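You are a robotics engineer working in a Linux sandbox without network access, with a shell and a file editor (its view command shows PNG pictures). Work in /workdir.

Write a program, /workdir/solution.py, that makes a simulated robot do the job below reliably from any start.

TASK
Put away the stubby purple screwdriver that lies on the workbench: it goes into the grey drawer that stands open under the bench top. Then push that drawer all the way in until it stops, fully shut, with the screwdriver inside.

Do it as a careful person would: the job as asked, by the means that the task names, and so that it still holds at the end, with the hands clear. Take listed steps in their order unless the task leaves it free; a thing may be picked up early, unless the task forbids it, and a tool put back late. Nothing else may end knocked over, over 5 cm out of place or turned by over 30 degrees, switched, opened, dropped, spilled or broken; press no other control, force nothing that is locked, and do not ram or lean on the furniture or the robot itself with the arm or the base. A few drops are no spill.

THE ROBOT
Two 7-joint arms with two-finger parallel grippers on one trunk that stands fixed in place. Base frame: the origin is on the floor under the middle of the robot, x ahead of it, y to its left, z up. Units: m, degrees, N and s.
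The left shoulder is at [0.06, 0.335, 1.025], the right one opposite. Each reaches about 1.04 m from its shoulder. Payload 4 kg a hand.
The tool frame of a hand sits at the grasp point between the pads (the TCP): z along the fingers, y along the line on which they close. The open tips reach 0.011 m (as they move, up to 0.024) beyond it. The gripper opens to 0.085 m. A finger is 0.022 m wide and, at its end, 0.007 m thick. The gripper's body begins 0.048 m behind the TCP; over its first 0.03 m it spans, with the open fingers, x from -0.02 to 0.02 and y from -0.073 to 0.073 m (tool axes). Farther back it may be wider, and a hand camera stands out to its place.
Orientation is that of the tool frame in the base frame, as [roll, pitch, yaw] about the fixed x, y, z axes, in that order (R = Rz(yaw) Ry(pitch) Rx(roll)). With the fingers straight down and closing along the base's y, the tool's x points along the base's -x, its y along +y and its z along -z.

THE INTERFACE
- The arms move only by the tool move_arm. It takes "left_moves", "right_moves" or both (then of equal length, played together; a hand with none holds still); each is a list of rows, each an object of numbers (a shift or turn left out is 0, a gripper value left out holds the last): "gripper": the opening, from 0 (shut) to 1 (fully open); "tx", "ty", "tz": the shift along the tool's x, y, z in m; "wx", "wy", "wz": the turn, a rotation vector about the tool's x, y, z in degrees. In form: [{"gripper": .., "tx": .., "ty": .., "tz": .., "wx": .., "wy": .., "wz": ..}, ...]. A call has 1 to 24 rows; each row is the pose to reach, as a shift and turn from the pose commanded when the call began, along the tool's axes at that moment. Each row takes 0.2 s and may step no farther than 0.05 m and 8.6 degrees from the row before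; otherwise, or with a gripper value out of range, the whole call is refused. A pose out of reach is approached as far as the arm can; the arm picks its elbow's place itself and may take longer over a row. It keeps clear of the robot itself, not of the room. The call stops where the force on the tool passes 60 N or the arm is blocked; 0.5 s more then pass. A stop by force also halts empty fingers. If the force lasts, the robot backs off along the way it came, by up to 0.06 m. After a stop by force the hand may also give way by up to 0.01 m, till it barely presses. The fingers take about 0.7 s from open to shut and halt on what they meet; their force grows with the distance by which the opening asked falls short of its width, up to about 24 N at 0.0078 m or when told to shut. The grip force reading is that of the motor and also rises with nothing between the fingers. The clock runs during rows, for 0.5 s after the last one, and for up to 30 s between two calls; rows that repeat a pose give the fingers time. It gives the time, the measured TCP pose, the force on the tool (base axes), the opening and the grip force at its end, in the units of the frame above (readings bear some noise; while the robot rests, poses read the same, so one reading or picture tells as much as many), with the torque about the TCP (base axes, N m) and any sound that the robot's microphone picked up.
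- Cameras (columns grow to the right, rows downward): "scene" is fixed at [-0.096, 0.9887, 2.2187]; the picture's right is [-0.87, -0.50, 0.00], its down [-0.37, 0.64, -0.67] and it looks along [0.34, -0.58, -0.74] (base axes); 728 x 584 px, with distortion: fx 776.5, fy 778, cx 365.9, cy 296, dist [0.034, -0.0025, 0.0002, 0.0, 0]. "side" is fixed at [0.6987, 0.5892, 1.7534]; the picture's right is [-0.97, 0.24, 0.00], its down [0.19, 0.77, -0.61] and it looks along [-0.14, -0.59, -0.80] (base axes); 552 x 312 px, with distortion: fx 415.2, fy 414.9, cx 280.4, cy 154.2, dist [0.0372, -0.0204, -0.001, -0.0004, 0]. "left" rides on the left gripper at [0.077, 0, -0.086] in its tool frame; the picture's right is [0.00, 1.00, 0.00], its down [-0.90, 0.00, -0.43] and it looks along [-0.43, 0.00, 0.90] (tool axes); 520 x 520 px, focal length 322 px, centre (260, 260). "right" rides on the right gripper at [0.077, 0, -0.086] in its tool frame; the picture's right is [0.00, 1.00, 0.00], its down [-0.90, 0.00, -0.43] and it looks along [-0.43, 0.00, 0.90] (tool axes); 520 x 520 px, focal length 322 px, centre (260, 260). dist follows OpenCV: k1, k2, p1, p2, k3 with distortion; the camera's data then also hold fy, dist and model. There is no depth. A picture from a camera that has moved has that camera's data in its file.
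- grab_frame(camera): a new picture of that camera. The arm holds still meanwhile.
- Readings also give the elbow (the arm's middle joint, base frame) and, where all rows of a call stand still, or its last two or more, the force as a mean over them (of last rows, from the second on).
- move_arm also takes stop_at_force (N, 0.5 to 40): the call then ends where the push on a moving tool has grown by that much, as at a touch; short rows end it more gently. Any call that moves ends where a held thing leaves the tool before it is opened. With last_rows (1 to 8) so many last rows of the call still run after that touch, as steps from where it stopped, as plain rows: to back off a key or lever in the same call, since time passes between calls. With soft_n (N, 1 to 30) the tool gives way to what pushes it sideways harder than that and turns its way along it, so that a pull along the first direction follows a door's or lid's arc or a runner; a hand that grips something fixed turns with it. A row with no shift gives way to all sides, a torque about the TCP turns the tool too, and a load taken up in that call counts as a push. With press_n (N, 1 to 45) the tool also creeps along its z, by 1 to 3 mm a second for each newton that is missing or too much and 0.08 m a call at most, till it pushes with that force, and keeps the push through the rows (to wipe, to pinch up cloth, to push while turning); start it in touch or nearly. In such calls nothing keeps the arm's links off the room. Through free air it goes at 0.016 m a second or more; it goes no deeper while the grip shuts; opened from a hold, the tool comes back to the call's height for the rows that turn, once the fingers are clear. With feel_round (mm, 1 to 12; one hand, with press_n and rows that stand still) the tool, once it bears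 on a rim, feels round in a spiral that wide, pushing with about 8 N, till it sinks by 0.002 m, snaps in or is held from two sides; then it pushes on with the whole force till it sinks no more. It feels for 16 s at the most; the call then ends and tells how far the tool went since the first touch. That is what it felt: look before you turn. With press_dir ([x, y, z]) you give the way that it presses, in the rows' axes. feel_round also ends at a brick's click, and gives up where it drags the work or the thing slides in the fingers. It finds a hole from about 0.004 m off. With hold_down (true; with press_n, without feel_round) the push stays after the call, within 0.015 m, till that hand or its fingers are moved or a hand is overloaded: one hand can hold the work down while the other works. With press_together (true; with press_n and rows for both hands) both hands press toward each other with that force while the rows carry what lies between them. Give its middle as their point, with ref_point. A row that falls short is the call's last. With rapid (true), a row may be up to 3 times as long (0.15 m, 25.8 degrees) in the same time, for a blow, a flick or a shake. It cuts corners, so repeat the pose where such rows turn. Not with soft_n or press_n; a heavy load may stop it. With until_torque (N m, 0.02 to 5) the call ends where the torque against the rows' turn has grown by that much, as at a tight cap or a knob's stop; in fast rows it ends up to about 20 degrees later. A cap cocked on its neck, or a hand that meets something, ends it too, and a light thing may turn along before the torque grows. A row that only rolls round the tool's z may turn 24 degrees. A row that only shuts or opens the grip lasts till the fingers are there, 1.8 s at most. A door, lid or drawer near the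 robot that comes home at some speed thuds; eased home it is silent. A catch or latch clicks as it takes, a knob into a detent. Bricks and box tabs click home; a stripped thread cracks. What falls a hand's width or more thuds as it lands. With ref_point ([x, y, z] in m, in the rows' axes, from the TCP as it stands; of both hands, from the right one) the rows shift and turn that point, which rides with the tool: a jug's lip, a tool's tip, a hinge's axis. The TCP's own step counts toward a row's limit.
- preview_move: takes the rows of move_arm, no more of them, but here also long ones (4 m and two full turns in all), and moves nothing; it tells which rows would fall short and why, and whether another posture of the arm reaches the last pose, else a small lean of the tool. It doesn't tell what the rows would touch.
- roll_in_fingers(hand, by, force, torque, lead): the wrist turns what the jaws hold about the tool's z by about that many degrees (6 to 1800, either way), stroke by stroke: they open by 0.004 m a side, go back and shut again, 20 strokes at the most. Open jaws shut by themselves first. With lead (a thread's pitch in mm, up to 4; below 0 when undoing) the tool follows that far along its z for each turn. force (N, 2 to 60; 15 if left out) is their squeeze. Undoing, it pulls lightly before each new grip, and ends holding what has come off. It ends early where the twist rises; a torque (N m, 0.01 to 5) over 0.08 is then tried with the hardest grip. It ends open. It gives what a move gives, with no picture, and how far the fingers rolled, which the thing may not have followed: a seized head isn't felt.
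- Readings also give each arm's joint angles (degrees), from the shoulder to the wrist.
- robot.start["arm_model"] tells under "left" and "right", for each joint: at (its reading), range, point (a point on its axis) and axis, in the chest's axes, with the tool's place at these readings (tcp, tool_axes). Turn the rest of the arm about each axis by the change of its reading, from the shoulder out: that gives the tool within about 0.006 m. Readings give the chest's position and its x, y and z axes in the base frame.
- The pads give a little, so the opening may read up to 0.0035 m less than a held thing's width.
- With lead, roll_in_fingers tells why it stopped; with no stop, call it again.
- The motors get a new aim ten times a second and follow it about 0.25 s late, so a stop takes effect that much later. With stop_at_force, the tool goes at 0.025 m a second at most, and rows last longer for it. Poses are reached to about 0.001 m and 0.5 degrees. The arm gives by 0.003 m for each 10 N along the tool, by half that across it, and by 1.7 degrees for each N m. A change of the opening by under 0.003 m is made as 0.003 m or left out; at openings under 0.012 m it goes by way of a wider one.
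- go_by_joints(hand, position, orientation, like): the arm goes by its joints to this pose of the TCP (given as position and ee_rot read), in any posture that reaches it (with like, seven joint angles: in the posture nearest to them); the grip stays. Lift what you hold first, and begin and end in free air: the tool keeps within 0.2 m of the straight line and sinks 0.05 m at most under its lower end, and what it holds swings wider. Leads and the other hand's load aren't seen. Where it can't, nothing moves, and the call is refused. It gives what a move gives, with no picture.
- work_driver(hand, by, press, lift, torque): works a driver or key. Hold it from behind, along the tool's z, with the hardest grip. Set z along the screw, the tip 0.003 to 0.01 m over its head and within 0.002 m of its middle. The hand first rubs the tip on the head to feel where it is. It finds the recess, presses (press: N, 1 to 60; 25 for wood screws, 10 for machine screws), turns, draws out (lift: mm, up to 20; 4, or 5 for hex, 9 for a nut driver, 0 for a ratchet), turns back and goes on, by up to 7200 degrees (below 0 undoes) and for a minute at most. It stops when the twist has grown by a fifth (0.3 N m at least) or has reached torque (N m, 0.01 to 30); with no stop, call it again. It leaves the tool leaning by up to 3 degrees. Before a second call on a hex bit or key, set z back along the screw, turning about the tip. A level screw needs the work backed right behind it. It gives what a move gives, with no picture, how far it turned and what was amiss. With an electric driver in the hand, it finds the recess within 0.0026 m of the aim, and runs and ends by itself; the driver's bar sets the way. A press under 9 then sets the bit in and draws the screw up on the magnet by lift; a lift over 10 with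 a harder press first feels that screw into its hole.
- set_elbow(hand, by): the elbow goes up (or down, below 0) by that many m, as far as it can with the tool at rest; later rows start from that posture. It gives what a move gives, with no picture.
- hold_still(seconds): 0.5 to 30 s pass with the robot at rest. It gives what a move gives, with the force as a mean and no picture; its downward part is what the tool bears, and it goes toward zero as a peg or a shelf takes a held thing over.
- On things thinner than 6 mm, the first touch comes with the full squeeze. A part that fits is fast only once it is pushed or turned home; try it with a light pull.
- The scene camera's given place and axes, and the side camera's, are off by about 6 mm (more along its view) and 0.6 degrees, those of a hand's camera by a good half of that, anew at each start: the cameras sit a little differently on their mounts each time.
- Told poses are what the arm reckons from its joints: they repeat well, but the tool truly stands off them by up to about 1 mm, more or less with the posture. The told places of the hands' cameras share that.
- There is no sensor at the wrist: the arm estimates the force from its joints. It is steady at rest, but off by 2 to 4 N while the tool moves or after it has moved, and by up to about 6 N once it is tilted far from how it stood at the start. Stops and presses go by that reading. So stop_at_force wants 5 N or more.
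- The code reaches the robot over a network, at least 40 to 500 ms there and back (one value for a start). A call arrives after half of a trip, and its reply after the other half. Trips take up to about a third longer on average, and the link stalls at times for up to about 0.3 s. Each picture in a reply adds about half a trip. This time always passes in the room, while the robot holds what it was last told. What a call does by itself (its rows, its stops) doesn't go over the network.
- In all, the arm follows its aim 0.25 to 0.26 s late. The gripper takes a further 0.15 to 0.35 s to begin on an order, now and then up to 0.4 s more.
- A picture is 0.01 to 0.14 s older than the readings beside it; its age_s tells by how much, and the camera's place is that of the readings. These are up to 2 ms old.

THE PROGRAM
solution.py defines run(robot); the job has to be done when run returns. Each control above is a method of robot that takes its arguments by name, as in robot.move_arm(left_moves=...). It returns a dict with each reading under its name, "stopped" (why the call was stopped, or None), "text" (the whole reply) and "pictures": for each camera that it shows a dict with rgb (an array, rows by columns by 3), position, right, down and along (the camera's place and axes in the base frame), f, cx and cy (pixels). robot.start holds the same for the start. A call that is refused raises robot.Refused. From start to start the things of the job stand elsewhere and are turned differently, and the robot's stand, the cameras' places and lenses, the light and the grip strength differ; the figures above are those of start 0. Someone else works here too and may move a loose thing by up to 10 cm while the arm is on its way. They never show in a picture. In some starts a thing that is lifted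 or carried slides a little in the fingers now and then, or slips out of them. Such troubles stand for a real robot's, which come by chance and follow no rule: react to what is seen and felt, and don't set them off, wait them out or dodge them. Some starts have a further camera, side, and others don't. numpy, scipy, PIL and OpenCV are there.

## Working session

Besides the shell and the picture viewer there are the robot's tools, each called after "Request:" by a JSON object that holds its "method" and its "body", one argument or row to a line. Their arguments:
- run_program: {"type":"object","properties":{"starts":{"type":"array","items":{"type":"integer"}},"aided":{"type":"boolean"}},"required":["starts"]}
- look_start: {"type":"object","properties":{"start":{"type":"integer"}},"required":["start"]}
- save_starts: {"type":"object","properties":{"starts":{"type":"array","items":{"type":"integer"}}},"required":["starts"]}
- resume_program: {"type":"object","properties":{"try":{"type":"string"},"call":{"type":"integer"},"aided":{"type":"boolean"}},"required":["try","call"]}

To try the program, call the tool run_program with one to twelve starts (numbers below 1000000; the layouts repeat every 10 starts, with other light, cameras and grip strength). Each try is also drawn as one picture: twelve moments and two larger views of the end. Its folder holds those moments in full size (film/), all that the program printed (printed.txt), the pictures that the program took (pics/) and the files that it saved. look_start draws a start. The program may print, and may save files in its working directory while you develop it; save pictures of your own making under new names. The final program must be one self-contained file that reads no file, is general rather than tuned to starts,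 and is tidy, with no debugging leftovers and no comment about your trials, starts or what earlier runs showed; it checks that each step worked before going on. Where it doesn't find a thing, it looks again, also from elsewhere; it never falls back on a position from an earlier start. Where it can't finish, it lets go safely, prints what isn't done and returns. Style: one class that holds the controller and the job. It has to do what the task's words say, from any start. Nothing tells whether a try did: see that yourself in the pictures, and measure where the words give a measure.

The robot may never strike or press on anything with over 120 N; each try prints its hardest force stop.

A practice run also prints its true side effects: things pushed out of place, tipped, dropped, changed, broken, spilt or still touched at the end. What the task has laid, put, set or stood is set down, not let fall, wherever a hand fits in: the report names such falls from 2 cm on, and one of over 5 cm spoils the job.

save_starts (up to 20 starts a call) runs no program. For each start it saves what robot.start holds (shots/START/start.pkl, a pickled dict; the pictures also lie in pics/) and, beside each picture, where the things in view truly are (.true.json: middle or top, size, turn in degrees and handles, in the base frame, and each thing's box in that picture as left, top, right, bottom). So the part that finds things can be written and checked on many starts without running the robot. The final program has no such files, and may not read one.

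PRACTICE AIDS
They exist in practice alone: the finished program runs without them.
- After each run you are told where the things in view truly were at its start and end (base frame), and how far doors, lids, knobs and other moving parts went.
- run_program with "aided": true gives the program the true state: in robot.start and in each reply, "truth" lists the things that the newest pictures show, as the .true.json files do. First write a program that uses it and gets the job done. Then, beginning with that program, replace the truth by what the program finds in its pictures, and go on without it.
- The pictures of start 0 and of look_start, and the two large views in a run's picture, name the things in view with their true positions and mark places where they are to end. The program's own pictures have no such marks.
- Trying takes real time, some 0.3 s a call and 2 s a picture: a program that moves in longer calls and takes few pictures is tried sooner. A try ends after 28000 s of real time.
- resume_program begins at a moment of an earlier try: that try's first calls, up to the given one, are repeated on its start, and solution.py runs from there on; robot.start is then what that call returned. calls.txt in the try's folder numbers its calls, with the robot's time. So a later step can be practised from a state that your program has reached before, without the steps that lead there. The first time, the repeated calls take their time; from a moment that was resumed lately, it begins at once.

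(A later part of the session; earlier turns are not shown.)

```bash
cd /workdir && cat parts/e_job.py; cat build.sh; ls runs; cat dev/util.py dev/tv.py dev/tp.py
```

```text
    # ------------------------------------------------------------------ the job

    def nearest_hand(self, point):
        return min(self.HANDS, key=lambda hand: np.linalg.norm(point - self.arms[hand]["shoulder"]))

    def drawer_middle(self):
        return self.from_bench((-self.bench[4] / 2, 0.0, self.TRAY_RIM))

    def find_drawer(self):
        """Find the drawer in the first pictures, then measure it from straight above."""
        views = [self.view(name, picture) for name, picture in self.robot.start["pictures"].items()]
        for attempt in range(4):
            score, guess = self.search_drawer(views)
            self.bench, share, length = self.fit_drawer(views, guess)
            print("first fit", score, self.bench, share, length)
            if score > 2.5:
                self.use(self.nearest_hand(self.drawer_middle()))
                close = self.look_at(self.hand, self.drawer_middle(), 0.45)
                if close is not None:
                    views.append(close)
                    self.bench, _, _ = self.fit_drawer(views, self.bench)
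                    self.bench, share, length = self.fit_drawer(views, self.bench)
                    print("second fit", self.bench, share, length)
                    if share > 0.45 and length > 1.0:
                        return views
            views += [self.look(name) for name in self.fixed_cameras]
        raise self.Trouble("the open drawer was not found")

    def best_sighting(self, views, near=None):
        found = [seen for view in views for seen in self.sightings(view)]
        if near is not None:
            found = [seen for seen in found if np.linalg.norm(seen["position"][:2] - near[:2]) < 0.2]

        def doubt(seen):
            agree = sum(np.linalg.norm(seen["position"] - other["position"]) < 0.06 for other in found)
            return seen["distance"] + seen["cut"] + abs(np.log(seen["size"] / 0.8)) - 0.5 * agree + \
                10 * max(0.0, self.to_bench(seen["position"])[0] - 0.38)

        return min(found, key=doubt, default=None)

    def find_screwdriver(self, views):
        """Look for the screwdriver: in the given pictures, in new ones, then along the bench."""
        seen = self.best_sighting(views) or self.best_sighting([self.look(name) for name in self.fixed_cameras])
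        spots = [(-self.bench[4] / 2, 0.0, 0.0), (0.15, 0.0, 0.0), (0.15, -0.3, 0.0), (0.15, 0.25, 0.0),
                 (0.15, -0.55, 0.0)]
        for spot in self.from_bench(spots):
            if seen:
                break
            self.use(self.nearest_hand(spot))
            view = self.look_at(self.hand, spot, 0.36)
            seen = view and self.best_sighting([view])
        if not seen:
            raise self.Trouble("the screwdriver was not found")
        return seen

    def look_again(self, hand, seen):
        """The screwdriver as the hand's camera sees it now."""
        view = self.look(hand)
        fresh = self.best_sighting([view], seen["position"])
        print("   sighting", fresh and {k: np.round(v, 4) if k != "place" else v for k, v in fresh.items()})
        if fresh is None or fresh["place"] != "bench":
            raise self.Trouble("the screwdriver is no longer where it was seen")
        return dict(fresh, yaw=seen["yaw"] + self.wrap(fresh["yaw"] - seen["yaw"], 180.0))

    def hover_over(self, seen):
        """Bring the open fingers just over the handle, following it if it has been moved."""
        shunned = []
        for _ in range(8):
            grasp = self.plan_grasp(seen, self.hand, shunned)
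            print("grasp", grasp)
            hand = grasp["hand"]
            self.use(hand)
            positions, rotations = self.approach_path(seen, grasp)
            if not (self.travel(hand, positions[0], rotations[0]) and self.in_reach(hand, positions[1:], rotations[1:])):
                shunned.append((hand, rotations[0]))
                continue
            self.grip(hand, grasp["opening"])
            for _ in range(4):
                planned, seen = seen, self.look_again(hand, seen)
                moved, turned = np.linalg.norm(seen["position"] - planned["position"]), abs(seen["yaw"] - planned["yaw"])
                positions, rotations = self.approach_path(seen, grasp)
                if self.is_at(hand, positions[1], rotations[1], 0.008) and not seen["cut"]:
                    return seen, grasp
                if moved > 0.04 or turned > 15 or not self.in_reach(hand, positions[1:], rotations[1:]):
                    break
                self.move(hand, positions[1], rotations[1])
        raise self.Trouble("the hand could not be brought over the screwdriver")

    def holds(self, hand):
        return 0.014 < self.opening(hand) < 0.027

    def pick_up(self, seen):
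        """Take the handle; gives the grasp, or None if the handle was only turned for a better one."""
        seen, grasp = self.hover_over(seen)
        hand = grasp["hand"]
        positions, rotations = self.approach_path(seen, grasp)
        self.move(hand, [positions[1], positions[2] + 0.012 * self.UP], rotations[1:], 0.05)
        if not self.touch_down(hand, positions[2, 2] - 0.025):
            raise self.Trouble("the fingers did not find the bench top")
        felt = self.lowest_point(hand)
        print("   felt", felt, self.force(hand), self.opening(hand))
        middle = np.r_[seen["position"][:2], felt + self.HANDLE_RADIUS]
        height = self.grasp_position(middle, seen["yaw"] + grasp["turn"], grasp["tilt"])[2]
        self.shift(hand, (height - self.pose(hand)[0][2]) * self.UP, 0.02)
        self.grip(hand, 0.0)
        print("   closed", self.opening(hand), self.state[hand + "_grasp_force"], self.force(hand), self.lowest_point(hand))
        if not self.holds(hand):
            raise self.Trouble("the fingers missed the handle")
        self.bench[2] = felt
        if grasp["skew"] > self.MOST_SKEW:
            self.grip(hand, self.RELEASE_OPENING)
            return None
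        return grasp

    def carry(self, hand, positions, rotations):
        reason = self.follow(hand, positions, rotations, 0.1)
        print("   carried", reason, self.opening(hand), self.state.get("text", "").split("chest axes")[-1][60:])
        if not self.holds(hand):
            raise self.Trouble("the screwdriver slipped out of the fingers")
        if reason:
            raise self.Trouble(f"the {hand} hand was stopped: {reason}")

    def put_in_drawer(self, grasp):
        hand = grasp["hand"]
        for _, positions, rotations in self.plan_carry(grasp, *self.pose(hand), count=6):
            if self.in_reach(hand, positions, rotations):
                break
        else:
            raise self.Trouble("the arm finds no way from this grasp into the drawer")
        self.carry(hand, positions[:1], rotations[:1])
        self.look(hand)
        self.carry(hand, positions[1:8], rotations[1:8])
        self.look(hand)
        last = positions[-1] + 0.012 * self.UP
        self.carry(hand, np.vstack([positions[8:-1], last]), rotations[8:])
        touched = self.touch_down(hand, last[2] - 0.03)
        print("   set down", touched, self.lowest_point(hand) - self.bench[2], self.force(hand), self.opening(hand))
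        if not touched:
            raise self.Trouble("the drawer's floor was not found")
        self.grip(hand, self.RELEASE_OPENING)
        self.shift(hand, 0.02 * self.UP, 0.04)
        self.shift(hand, 0.08 * self.UP)

    def let_go(self):
        """Set down whatever the working hand holds, open it and take it up."""
        if self.hand is None:
            return
        if self.holds(self.hand):
            if self.lowest_point(self.hand) > self.bench[2] + 0.005 or self.to_bench(self.pose(self.hand)[0])[0] < 0:
                self.touch_down(self.hand, self.bench[2] + self.TRAY_FLOOR)
        if self.opening(self.hand) < self.RELEASE_OPENING - 0.005:
            self.grip(self.hand, self.RELEASE_OPENING)
        self.rise_clear(self.hand)

    def stow(self, views):
        """Repeat finding, taking and setting down until the screwdriver is seen lying in the drawer."""
        for _ in range(10):
            seen = self.find_screwdriver(views)
            print("seen", seen, self.to_bench(seen["position"]))
            if seen["place"] == "drawer":
                return
            try:
                grasp = self.pick_up(seen)
                if grasp:
                    self.put_in_drawer(grasp)
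            except self.Trouble as trouble:
                print(f"Trying again: {trouble}.")
            self.let_go()
            views = [self.look(self.hand)]
        raise self.Trouble("the screwdriver could not be put into the drawer")

    def finger_depth(self, hand):
        """How far the shut finger tips stand behind the bench edge."""
        return self.to_bench(self.carried(self.hand_points(0.0), *self.pose(hand)))[0, :, 0].max()

    def shut_drawer(self):
        for hand, (positions, rotations), push in self.plan_push(self.bench[4], self.hand)[:8]:
            self.use(hand)
            self.grip(hand, 0.0)
            print("push", hand, push)
            if self.travel(hand, positions[0], rotations[0]) and self.in_reach(hand, positions[1:], rotations[1:]):
                break
        else:
            raise self.Trouble("no arm reaches along the drawer's travel")
        self.move(hand, positions[1:4], rotations[1:4])
        inward = self.turn("z", self.bench[3])[:, 0]
        for index in range(4, len(positions)):
            reason = self.follow(hand, positions[index], rotations[index], 0.02 if index < 12 else 0.008, stop_at_force=30)
            print("   ", index, reason, round(self.finger_depth(hand), 4), self.force(hand) @ inward, self.joints(hand))
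        for _ in range(6):
            self.command("move_arm", **{hand + "_moves": [{"tz": 0.001 * k} for k in (1, 2, 3, 3, 3)]})
            print("   ", round(self.finger_depth(hand), 4), self.force(hand) @ inward, self.state["text"].split("chest axes")[-1][60:])
            if self.force(hand) @ inward < -42:
                break
        self.follow(hand, positions[-4::-1], rotations[-4::-1], 0.12)

    def run(self):
        self.fixed_cameras = [name for name in self.robot.start["pictures"] if name not in self.HANDS]
        self.hand, self.parked = None, set()
        try:
            self.stow(self.find_drawer())
            self.shut_drawer()
        except self.Trouble as trouble:
            self.let_go()
            print(f"Not done: {trouble}.")


def run(robot):
    StowScrewdriver(robot).run()
cd /workdir; cat parts/a_head.py parts/b_vision.py parts/c_plan.py parts/d_motion.py parts/e_job.py > solution.py; python3 -m py_compile solution.py
002_start0
003_start0
import pickle, numpy as np, cv2, json
from scipy.spatial.transform import Rotation as Rot
def load(i): return pickle.load(open(f'/workdir/shots/{i}/start.pkl','rb'))
def truth(i):
    t={}
    import glob
    for f in glob.glob(f'/workdir/shots/{i}/pics/*.true.json'):
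        for th in json.load(open(f))['things']: t[th['name']]=th
    return t
def project(p,P):
    P=np.asarray(P,float); R=np.array([p['right'],p['down'],p['along']])
    c=(P-np.array(p['position']))@R.T
    x=c[...,0]/c[...,2]; y=c[...,1]/c[...,2]
    if 'dist' in p:
        k1,k2,p1,p2,k3=p['dist']; r2=x*x+y*y; g=1+k1*r2+k2*r2*r2+k3*r2**3
        x,y=x*g+2*p1*x*y+p2*(r2+2*x*x), y*g+p1*(r2+2*y*y)+2*p2*x*y
    return np.stack([p['cx']+p['f']*x,p['cy']+p.get('fy',p['f'])*y],-1)
def box_edges(lo,hi):
    import itertools
    c=np.array(list(itertools.product(*zip(lo,hi))))
    return [(c[i],c[j]) for i in range(8) for j in range(i) if bin(i^j).count('1')==1]
def draw(im,p,edges,col,scale=1,off=(0,0),shift=-0.5):
    for a,b in edges:
        P=np.linspace(a,b,12)
        R=np.array([p['right'],p['down'],p['along']])
        ok=((P-np.array(p['position']))@R.T)[:,2]>0.02
        if ok.sum()<2: continue
        uv=(project(p,P[ok])-off)*scale+shift
        cv2.polylines(im,[np.round(uv*16).astype(np.int32)],False,col,1,cv2.LINE_AA,4)
def drawer_frame(t):
    d=t['left workbench drawer']; a=-np.array(d['axis']); a/=np.linalg.norm(a)
    l=np.array([-a[1],a[0],0]); h=np.array(d['handles'][0]); h[2]=0
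    return h,np.stack([a,l,[0,0,1]],1)
import sys,time; sys.path.insert(0,'dev')
from util import *
import types,glob,os
src=open('parts/a_head.py').read()+open('parts/b_vision.py').read()
ns={}; exec(src,ns); C=ns['StowScrewdriver']
def true_bench(i):
    o,R=drawer_frame(truth(i)); e=o+R[:,0]*0.254
    return np.array([e[0],e[1],.86,np.degrees(np.arctan2(R[1,0],R[0,0])),.212])
if __name__=='__main__':
  ids=[int(a) for a in sys.argv[1:]] or sorted(int(os.path.basename(d)) for d in glob.glob('shots/*'))
  for i in ids:
    s=load(i); j=C(types.SimpleNamespace(start=s)); t0=time.time()
    views=[j.view(n,p) for n,p in s['pictures'].items()]
    sc,b=j.search_drawer(views); t1=time.time(); tb=true_bench(i)
    f,share,L=j.fit_drawer(views,b); t2=time.time()
    def err(b): return np.r_[j.to_bench(b[:3],tb)*1000,b[3]-tb[3],(b[4]-tb[4])*1000].round(0).astype(int)
    j.bench=f; sd=truth(i)['purple stubby screwdriver']; ax=np.array([np.cos(np.radians(sd['yaw'])),np.sin(np.radians(sd['yaw'])),0]); c=np.array(sd['centre'])-.015*ax
    ss=' '.join(f"{v['name'][:2]}:{x['place'][0]}{np.linalg.norm(x['position'][:2]-c[:2])*1000:.0f}/{j.wrap(x['yaw']-sd['yaw'],180):.0f}/{x['size']:.1f}{'c' if x['cut'] else ''}" for v in views for x in j.sightings(v))
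    print(i,f'{sc:.1f}',err(b),err(f),f'{share:.2f} {L:.1f} t {t1-t0:.1f} {t2-t1:.1f}',ss)
    if i==ids[0]:
        for h in j.HANDS:
            e,w,p,R=j.forward(h,j.joints(h)); print('fk',(p[0]-j.pose(h)[0]).round(4),np.degrees(Rot.from_matrix(R[0].T@j.pose(h)[1]).magnitude()).round(2), j.inverse(h,*j.pose(h))[0].round(0), j.joints(h))
import sys,time; sys.path.insert(0,'dev')
from util import *
import types
src=''.join(open(f'parts/{n}.py').read() for n in('a_head','b_vision','c_plan'))
ns={}; exec(src,ns); C=ns['StowScrewdriver']
from tv import true_bench
for i in range(10):
    s=load(i); j=C(types.SimpleNamespace(start=s)); j.bench=true_bench(i)
    sd=truth(i)['purple stubby screwdriver']; ax=np.array([np.cos(np.radians(sd['yaw'])),np.sin(np.radians(sd['yaw'])),0]); c=np.array(sd['centre'])-.015*ax
    seen=dict(position=c,yaw=sd['yaw']); t0=time.time()
    g=j.plan_grasp(seen); t1=time.time()
    P,R=j.approach_path(seen,g); cr=j.plan_carry(g,P[-1],R[-1]); t2=time.time()
    print(i,j.to_bench(c).round(3),{k:(round(float(v),2) if k!='hand' else v) for k,v in g.items()},f'{t1-t0:.1f} {t2-t1:.1f}')
    if cr: _,p,r=cr[0]; print('    place',j.to_bench(p[-1]).round(3),round(j.wrap(j.azimuth(r[-1],g['roll'])-j.bench[3])),'spin',round(j.wrap(j.azimuth(r[-1],g['roll'])-j.azimuth(r[0],g['roll']))),j.path_room(g['hand'],p,r)[1].round())
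    pp=j.plan_push(j.bench[4],g['hand']); t3=time.time()
    if pp:
        h,path,push=pp[0]; q,room=j.path_room(h,*path)
        print('    push',len(pp),h,{k:np.round(v,3).tolist() for k,v in push.items()},room.round(),f'{t3-t2:.1f}',q[3].round().astype(int),q[-1].round().astype(int))
    else: print('    NO PUSH')
```

```bash
cd /workdir && python3 - <<'E'
p='parts/e_job.py'; s=open(p).read()
s=s.replace('''{k: np.round(v, 4) if k != "place" else v for k, v in fresh.items()}''','''{k: np.round(v, 4) if k not in ("place", "cut") else v for k, v in fresh.items()}''')
open(p,'w').write(s)
E
sh build.sh
```

```text
(no output)
```

Request:
{"method": "run_program", "body": {
  "starts": [0]
}}

```text
start 0: the program ran to its end; ended at 98 s after 48 calls; force stops 0; side effects: none; picture: runs/004_start0/film.png
truly, at the start (base frame, m): purple stubby screwdriver middle [0.867, -0.052, 0.871], turned 79.0 degrees; left workbench drawer middle [0.641, 0.005, 0.735], slid to 0.27 (shut 0.0, open 0.565)
truly, at the end (base frame, m): purple stubby screwdriver middle [0.824, 0.022, 0.718], turned 90.0 degrees; left workbench drawer middle [0.911, 0.005, 0.735], slid to -0.0 (shut 0.0, open 0.565)
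truly, parts that move: left workbench drawer slides from 0 (shut) to 565 (open) mm: 270 at the start, -0 to 270 on the way, -0 at the end; relay tester key slides from 0 (shut) to 2 (open) mm: -0 at the start, -0 to -0 on the way, -0 at the end; fuse tester key slides from 0 (shut) to 2 (open) mm: -0 at the start, -0 to -0 on the way, -0 at the end; right air box clip turns from 0 (shut) to 70 (open) degrees: -0 at the start, -0 to -0 on the way, -0 at the end
 'length': np.float64(0.046557172221909755), 'distance': np.float64(0.6481423249620059), 'cut': False} [ 0.21402778 -0.06337327  0.011     ]
grasp {'hand': 'right', 'turn': -20, 'skew': 20, 'tilt': 50, 'roll': 180, 'opening': 0.059, 'room': np.float64(28.8225823590804), 'cost': 13.25}
   sighting {'place': 'bench', 'position': array([ 0.8632, -0.0676,  0.8742]), 'size': np.float64(0.8554), 'yaw': np.float64(78.6546), 'length': np.float64(0.05), 'distance': np.float64(0.2553), 'cut': False}
   sighting {'place': 'bench', 'position': array([ 0.8624, -0.0693,  0.8742]), 'size': np.float64(0.9218), 'yaw': np.float64(78.7514), 'length': np.float64(0.0505), 'distance': np.float64(0.1661), 'cut': False}
   felt 0.8602403610778663 [ 4.2 -4.8 -1.6] 0.0592
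   closed 0.022 24.4 [ 5.3 -4.4 -3.4] 0.8620538292993272
   carried None 0.022 
   carried None 0.022 
   carried None 0.022 
   set down True -0.14970540969929313 [ 6.  -4.3 -2.7] 0.022
seen {'place': 'drawer', 'position': array([0.55528793, 0.00657463, 0.71824036]), 'size': np.float64(1.0166410656305138), 'yaw': np.float64(90.07072086426565), 'length': np.float64(0.05048467616236509), 'distance': np.float64(0.3549303445900609), 'cut': False} [-0.09442986  0.00059702 -0.142     ]
push right {'wide': 0.15, 'slant': 0, 'first_tilt': 45, 'last_tilt': 85, 'roll': 0, 'gaps': (np.float64(0.042486246087985326), np.float64(0.029355321505739804), np.float64(0.07538410618115322))}
    4 None -0.2111 -9.987802302282185 [83.6 61.4 11.2 94.2 74.5 41.3 35.3]
    5 None -0.1713 -9.692194882906996 [83.9 65.5 15.5 92.2 79.6 41.4 30.1]
    6 None -0.1363 -10.99718318192602 [84.2 70.2 19.3 89.8 84.  42.6 24.7]
    7 None -0.103 -9.69718577246237 [83.5 74.8 22.1 86.2 86.4 44.6 21.8]
    8 None -0.068 -10.099580602360845 [82.8 79.9 25.9 81.8 87.2 46.5 20. ]
    9 None -0.0328 -11.291792423390136 [81.  85.3 29.  76.7 89.  48.9 17.1]
    10 None 0.001 -10.890196135820524 [78.2 90.7 31.  69.  88.2 52.5 18. ]
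    11 None 0.0364 -9.686405451022761 [74.5 92.  32.2 64.4 89.2 50.9 20.2]
    12 stopped in row 17 (right hand): the force on the tool changed by as much as was asked; the commanded pose now lies on the row's line, as far along as the tool got 0.0562 -1.485423613417899 [72.3 93.1 32.7 61.  89.2 50.7 21.6]
    0.0562 -7.081819013704518 , 1.0]]
    0.0562 -12.177616503604627 , 1.0]]
    0.0563 -19.77241083379299 , 1.0]]
    0.0563 -24.668208722237146 , 1.0]]
    0.0563 -32.16300325169753 , 1.0]]
    0.0563 -36.85940044543239 , 1.0]]
```

View /workdir/runs/004_start0/film.png

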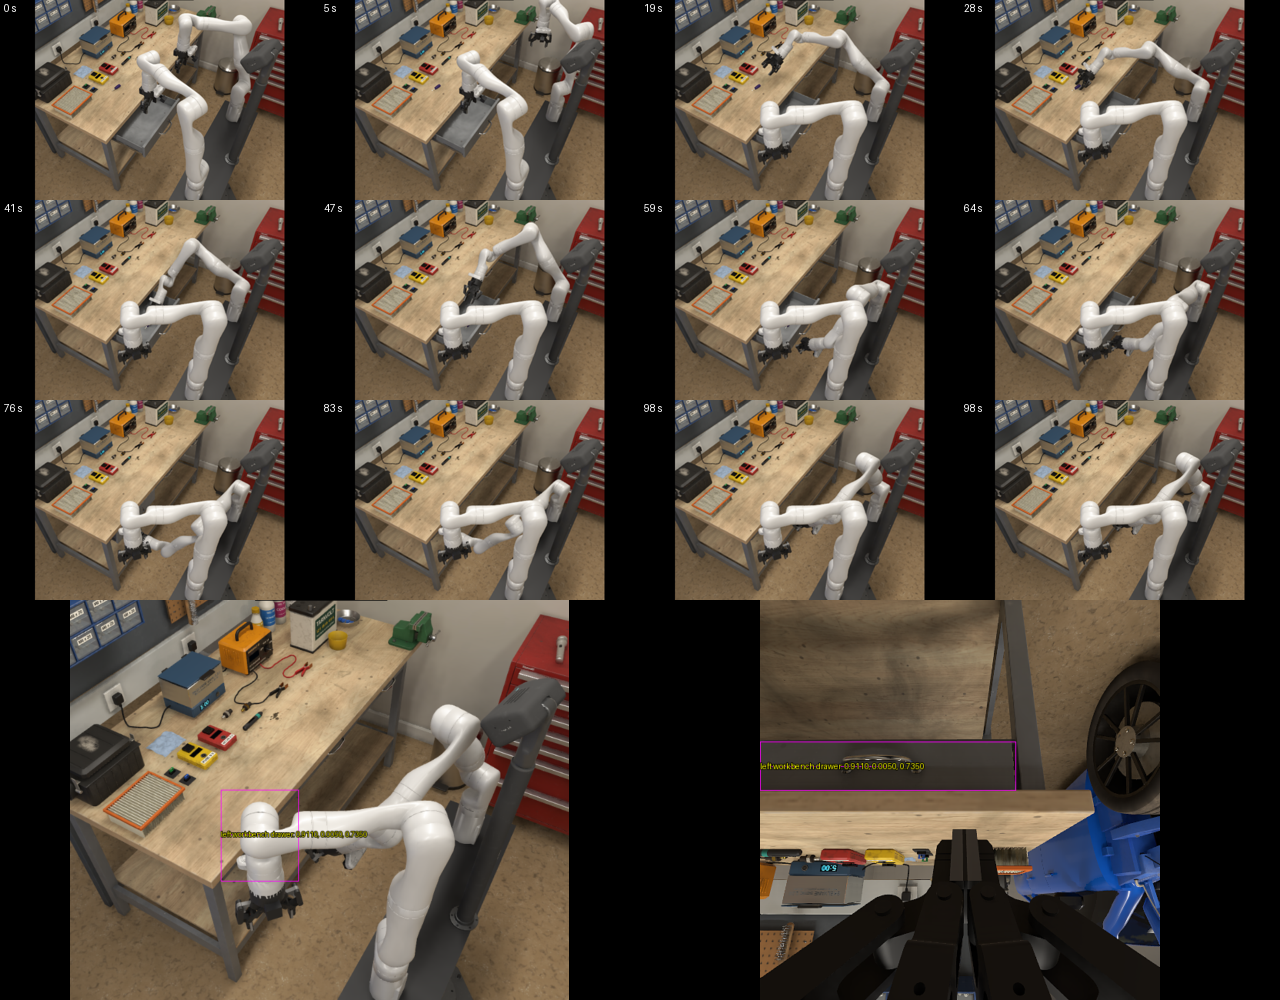

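```bash
cd /workdir && cat runs/004_start0/calls.txt | cut -c1-170; ls runs/004_start0/pics; head -5 runs/004_start0/printed.txt
```

```text
1 5.0 s go_by_joints
2 10.1 s go_by_joints
3 10.3 s grab_frame
4 14.6 s go_by_joints
5 18.8 s go_by_joints
6 18.9 s preview_move
7 20.3 s move_arm
8 20.4 s grab_frame
9 20.7 s preview_move
10 22.3 s move_arm
11 22.4 s grab_frame
12 23.7 s move_arm
13 27.6 s move_arm
14 28.7 s move_arm
15 30.1 s move_arm
16 30.3 s preview_move
17 31.3 s move_arm
18 31.4 s grab_frame
19 34.0 s move_arm
20 34.1 s grab_frame
21 38.2 s move_arm
22 41.1 s move_arm
23 42.3 s move_arm
24 43.5 s move_arm
25 45.1 s move_arm
26 46.9 s move_arm
27 47.1 s grab_frame
28 48.9 s move_arm
29 52.4 s go_by_joints
30 56.0 s go_by_joints
31 56.1 s preview_move
32 58.5 s move_arm
33 61.0 s move_arm
34 63.9 s move_arm
35 66.3 s move_arm
36 68.9 s move_arm
37 71.4 s move_arm
38 73.9 s move_arm
39 76.3 s move_arm
40 78.8 s move_arm
41 83.0 s move_arm
42 84.6 s move_arm
43 86.2 s move_arm
44 87.9 s move_arm
45 89.5 s move_arm
46 91.1 s move_arm
47 92.8 s move_arm
48 97.8 s move_arm
000_left.json
000_left.png
000_right.json
000_right.png
000_scene.json
000_scene.png
000_side.json
000_side.png
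005_left.json
005_left.png
011_right.json
011_right.png
014_right.json
014_right.png
022_right.json
022_right.png
025_right.json
025_right.png
034_right.json
034_right.png
first fit 4.870892183318349 [0.65091183 0.00648011 0.8600982  0.08718399 0.21301785] 0.8568724951758943 3.8485000000000005
second fit [ 0.64971641  0.00578909  0.86320123 -0.11438284  0.21202729] 0.8679086538461536 4.814
seen {'place': 'bench', 'position': array([ 0.86361724, -0.05801133,  0.87420123]), 'size': np.float64(0.7831073501061939), 'yaw': np.float64(80.13034611807444), 'length': np.float64(0.046557172221909755), 'distance': np.float64(0.6481423249620059), 'cut': False} [ 0.21402778 -0.06337327  0.011     ]
grasp {'hand': 'right', 'turn': -20, 'skew': 20, 'tilt': 50, 'roll': 180, 'opening': 0.059, 'room': np.float64(28.8225823590804), 'cost': 13.25}
   sighting {'place': 'bench', 'position': array([ 0.8632, -0.0676,  0.8742]), 'size': np.float64(0.8554), 'yaw': np.float64(78.6546), 'length': np.float64(0.05), 'distance': np.float64(0.2553), 'cut': False}
```

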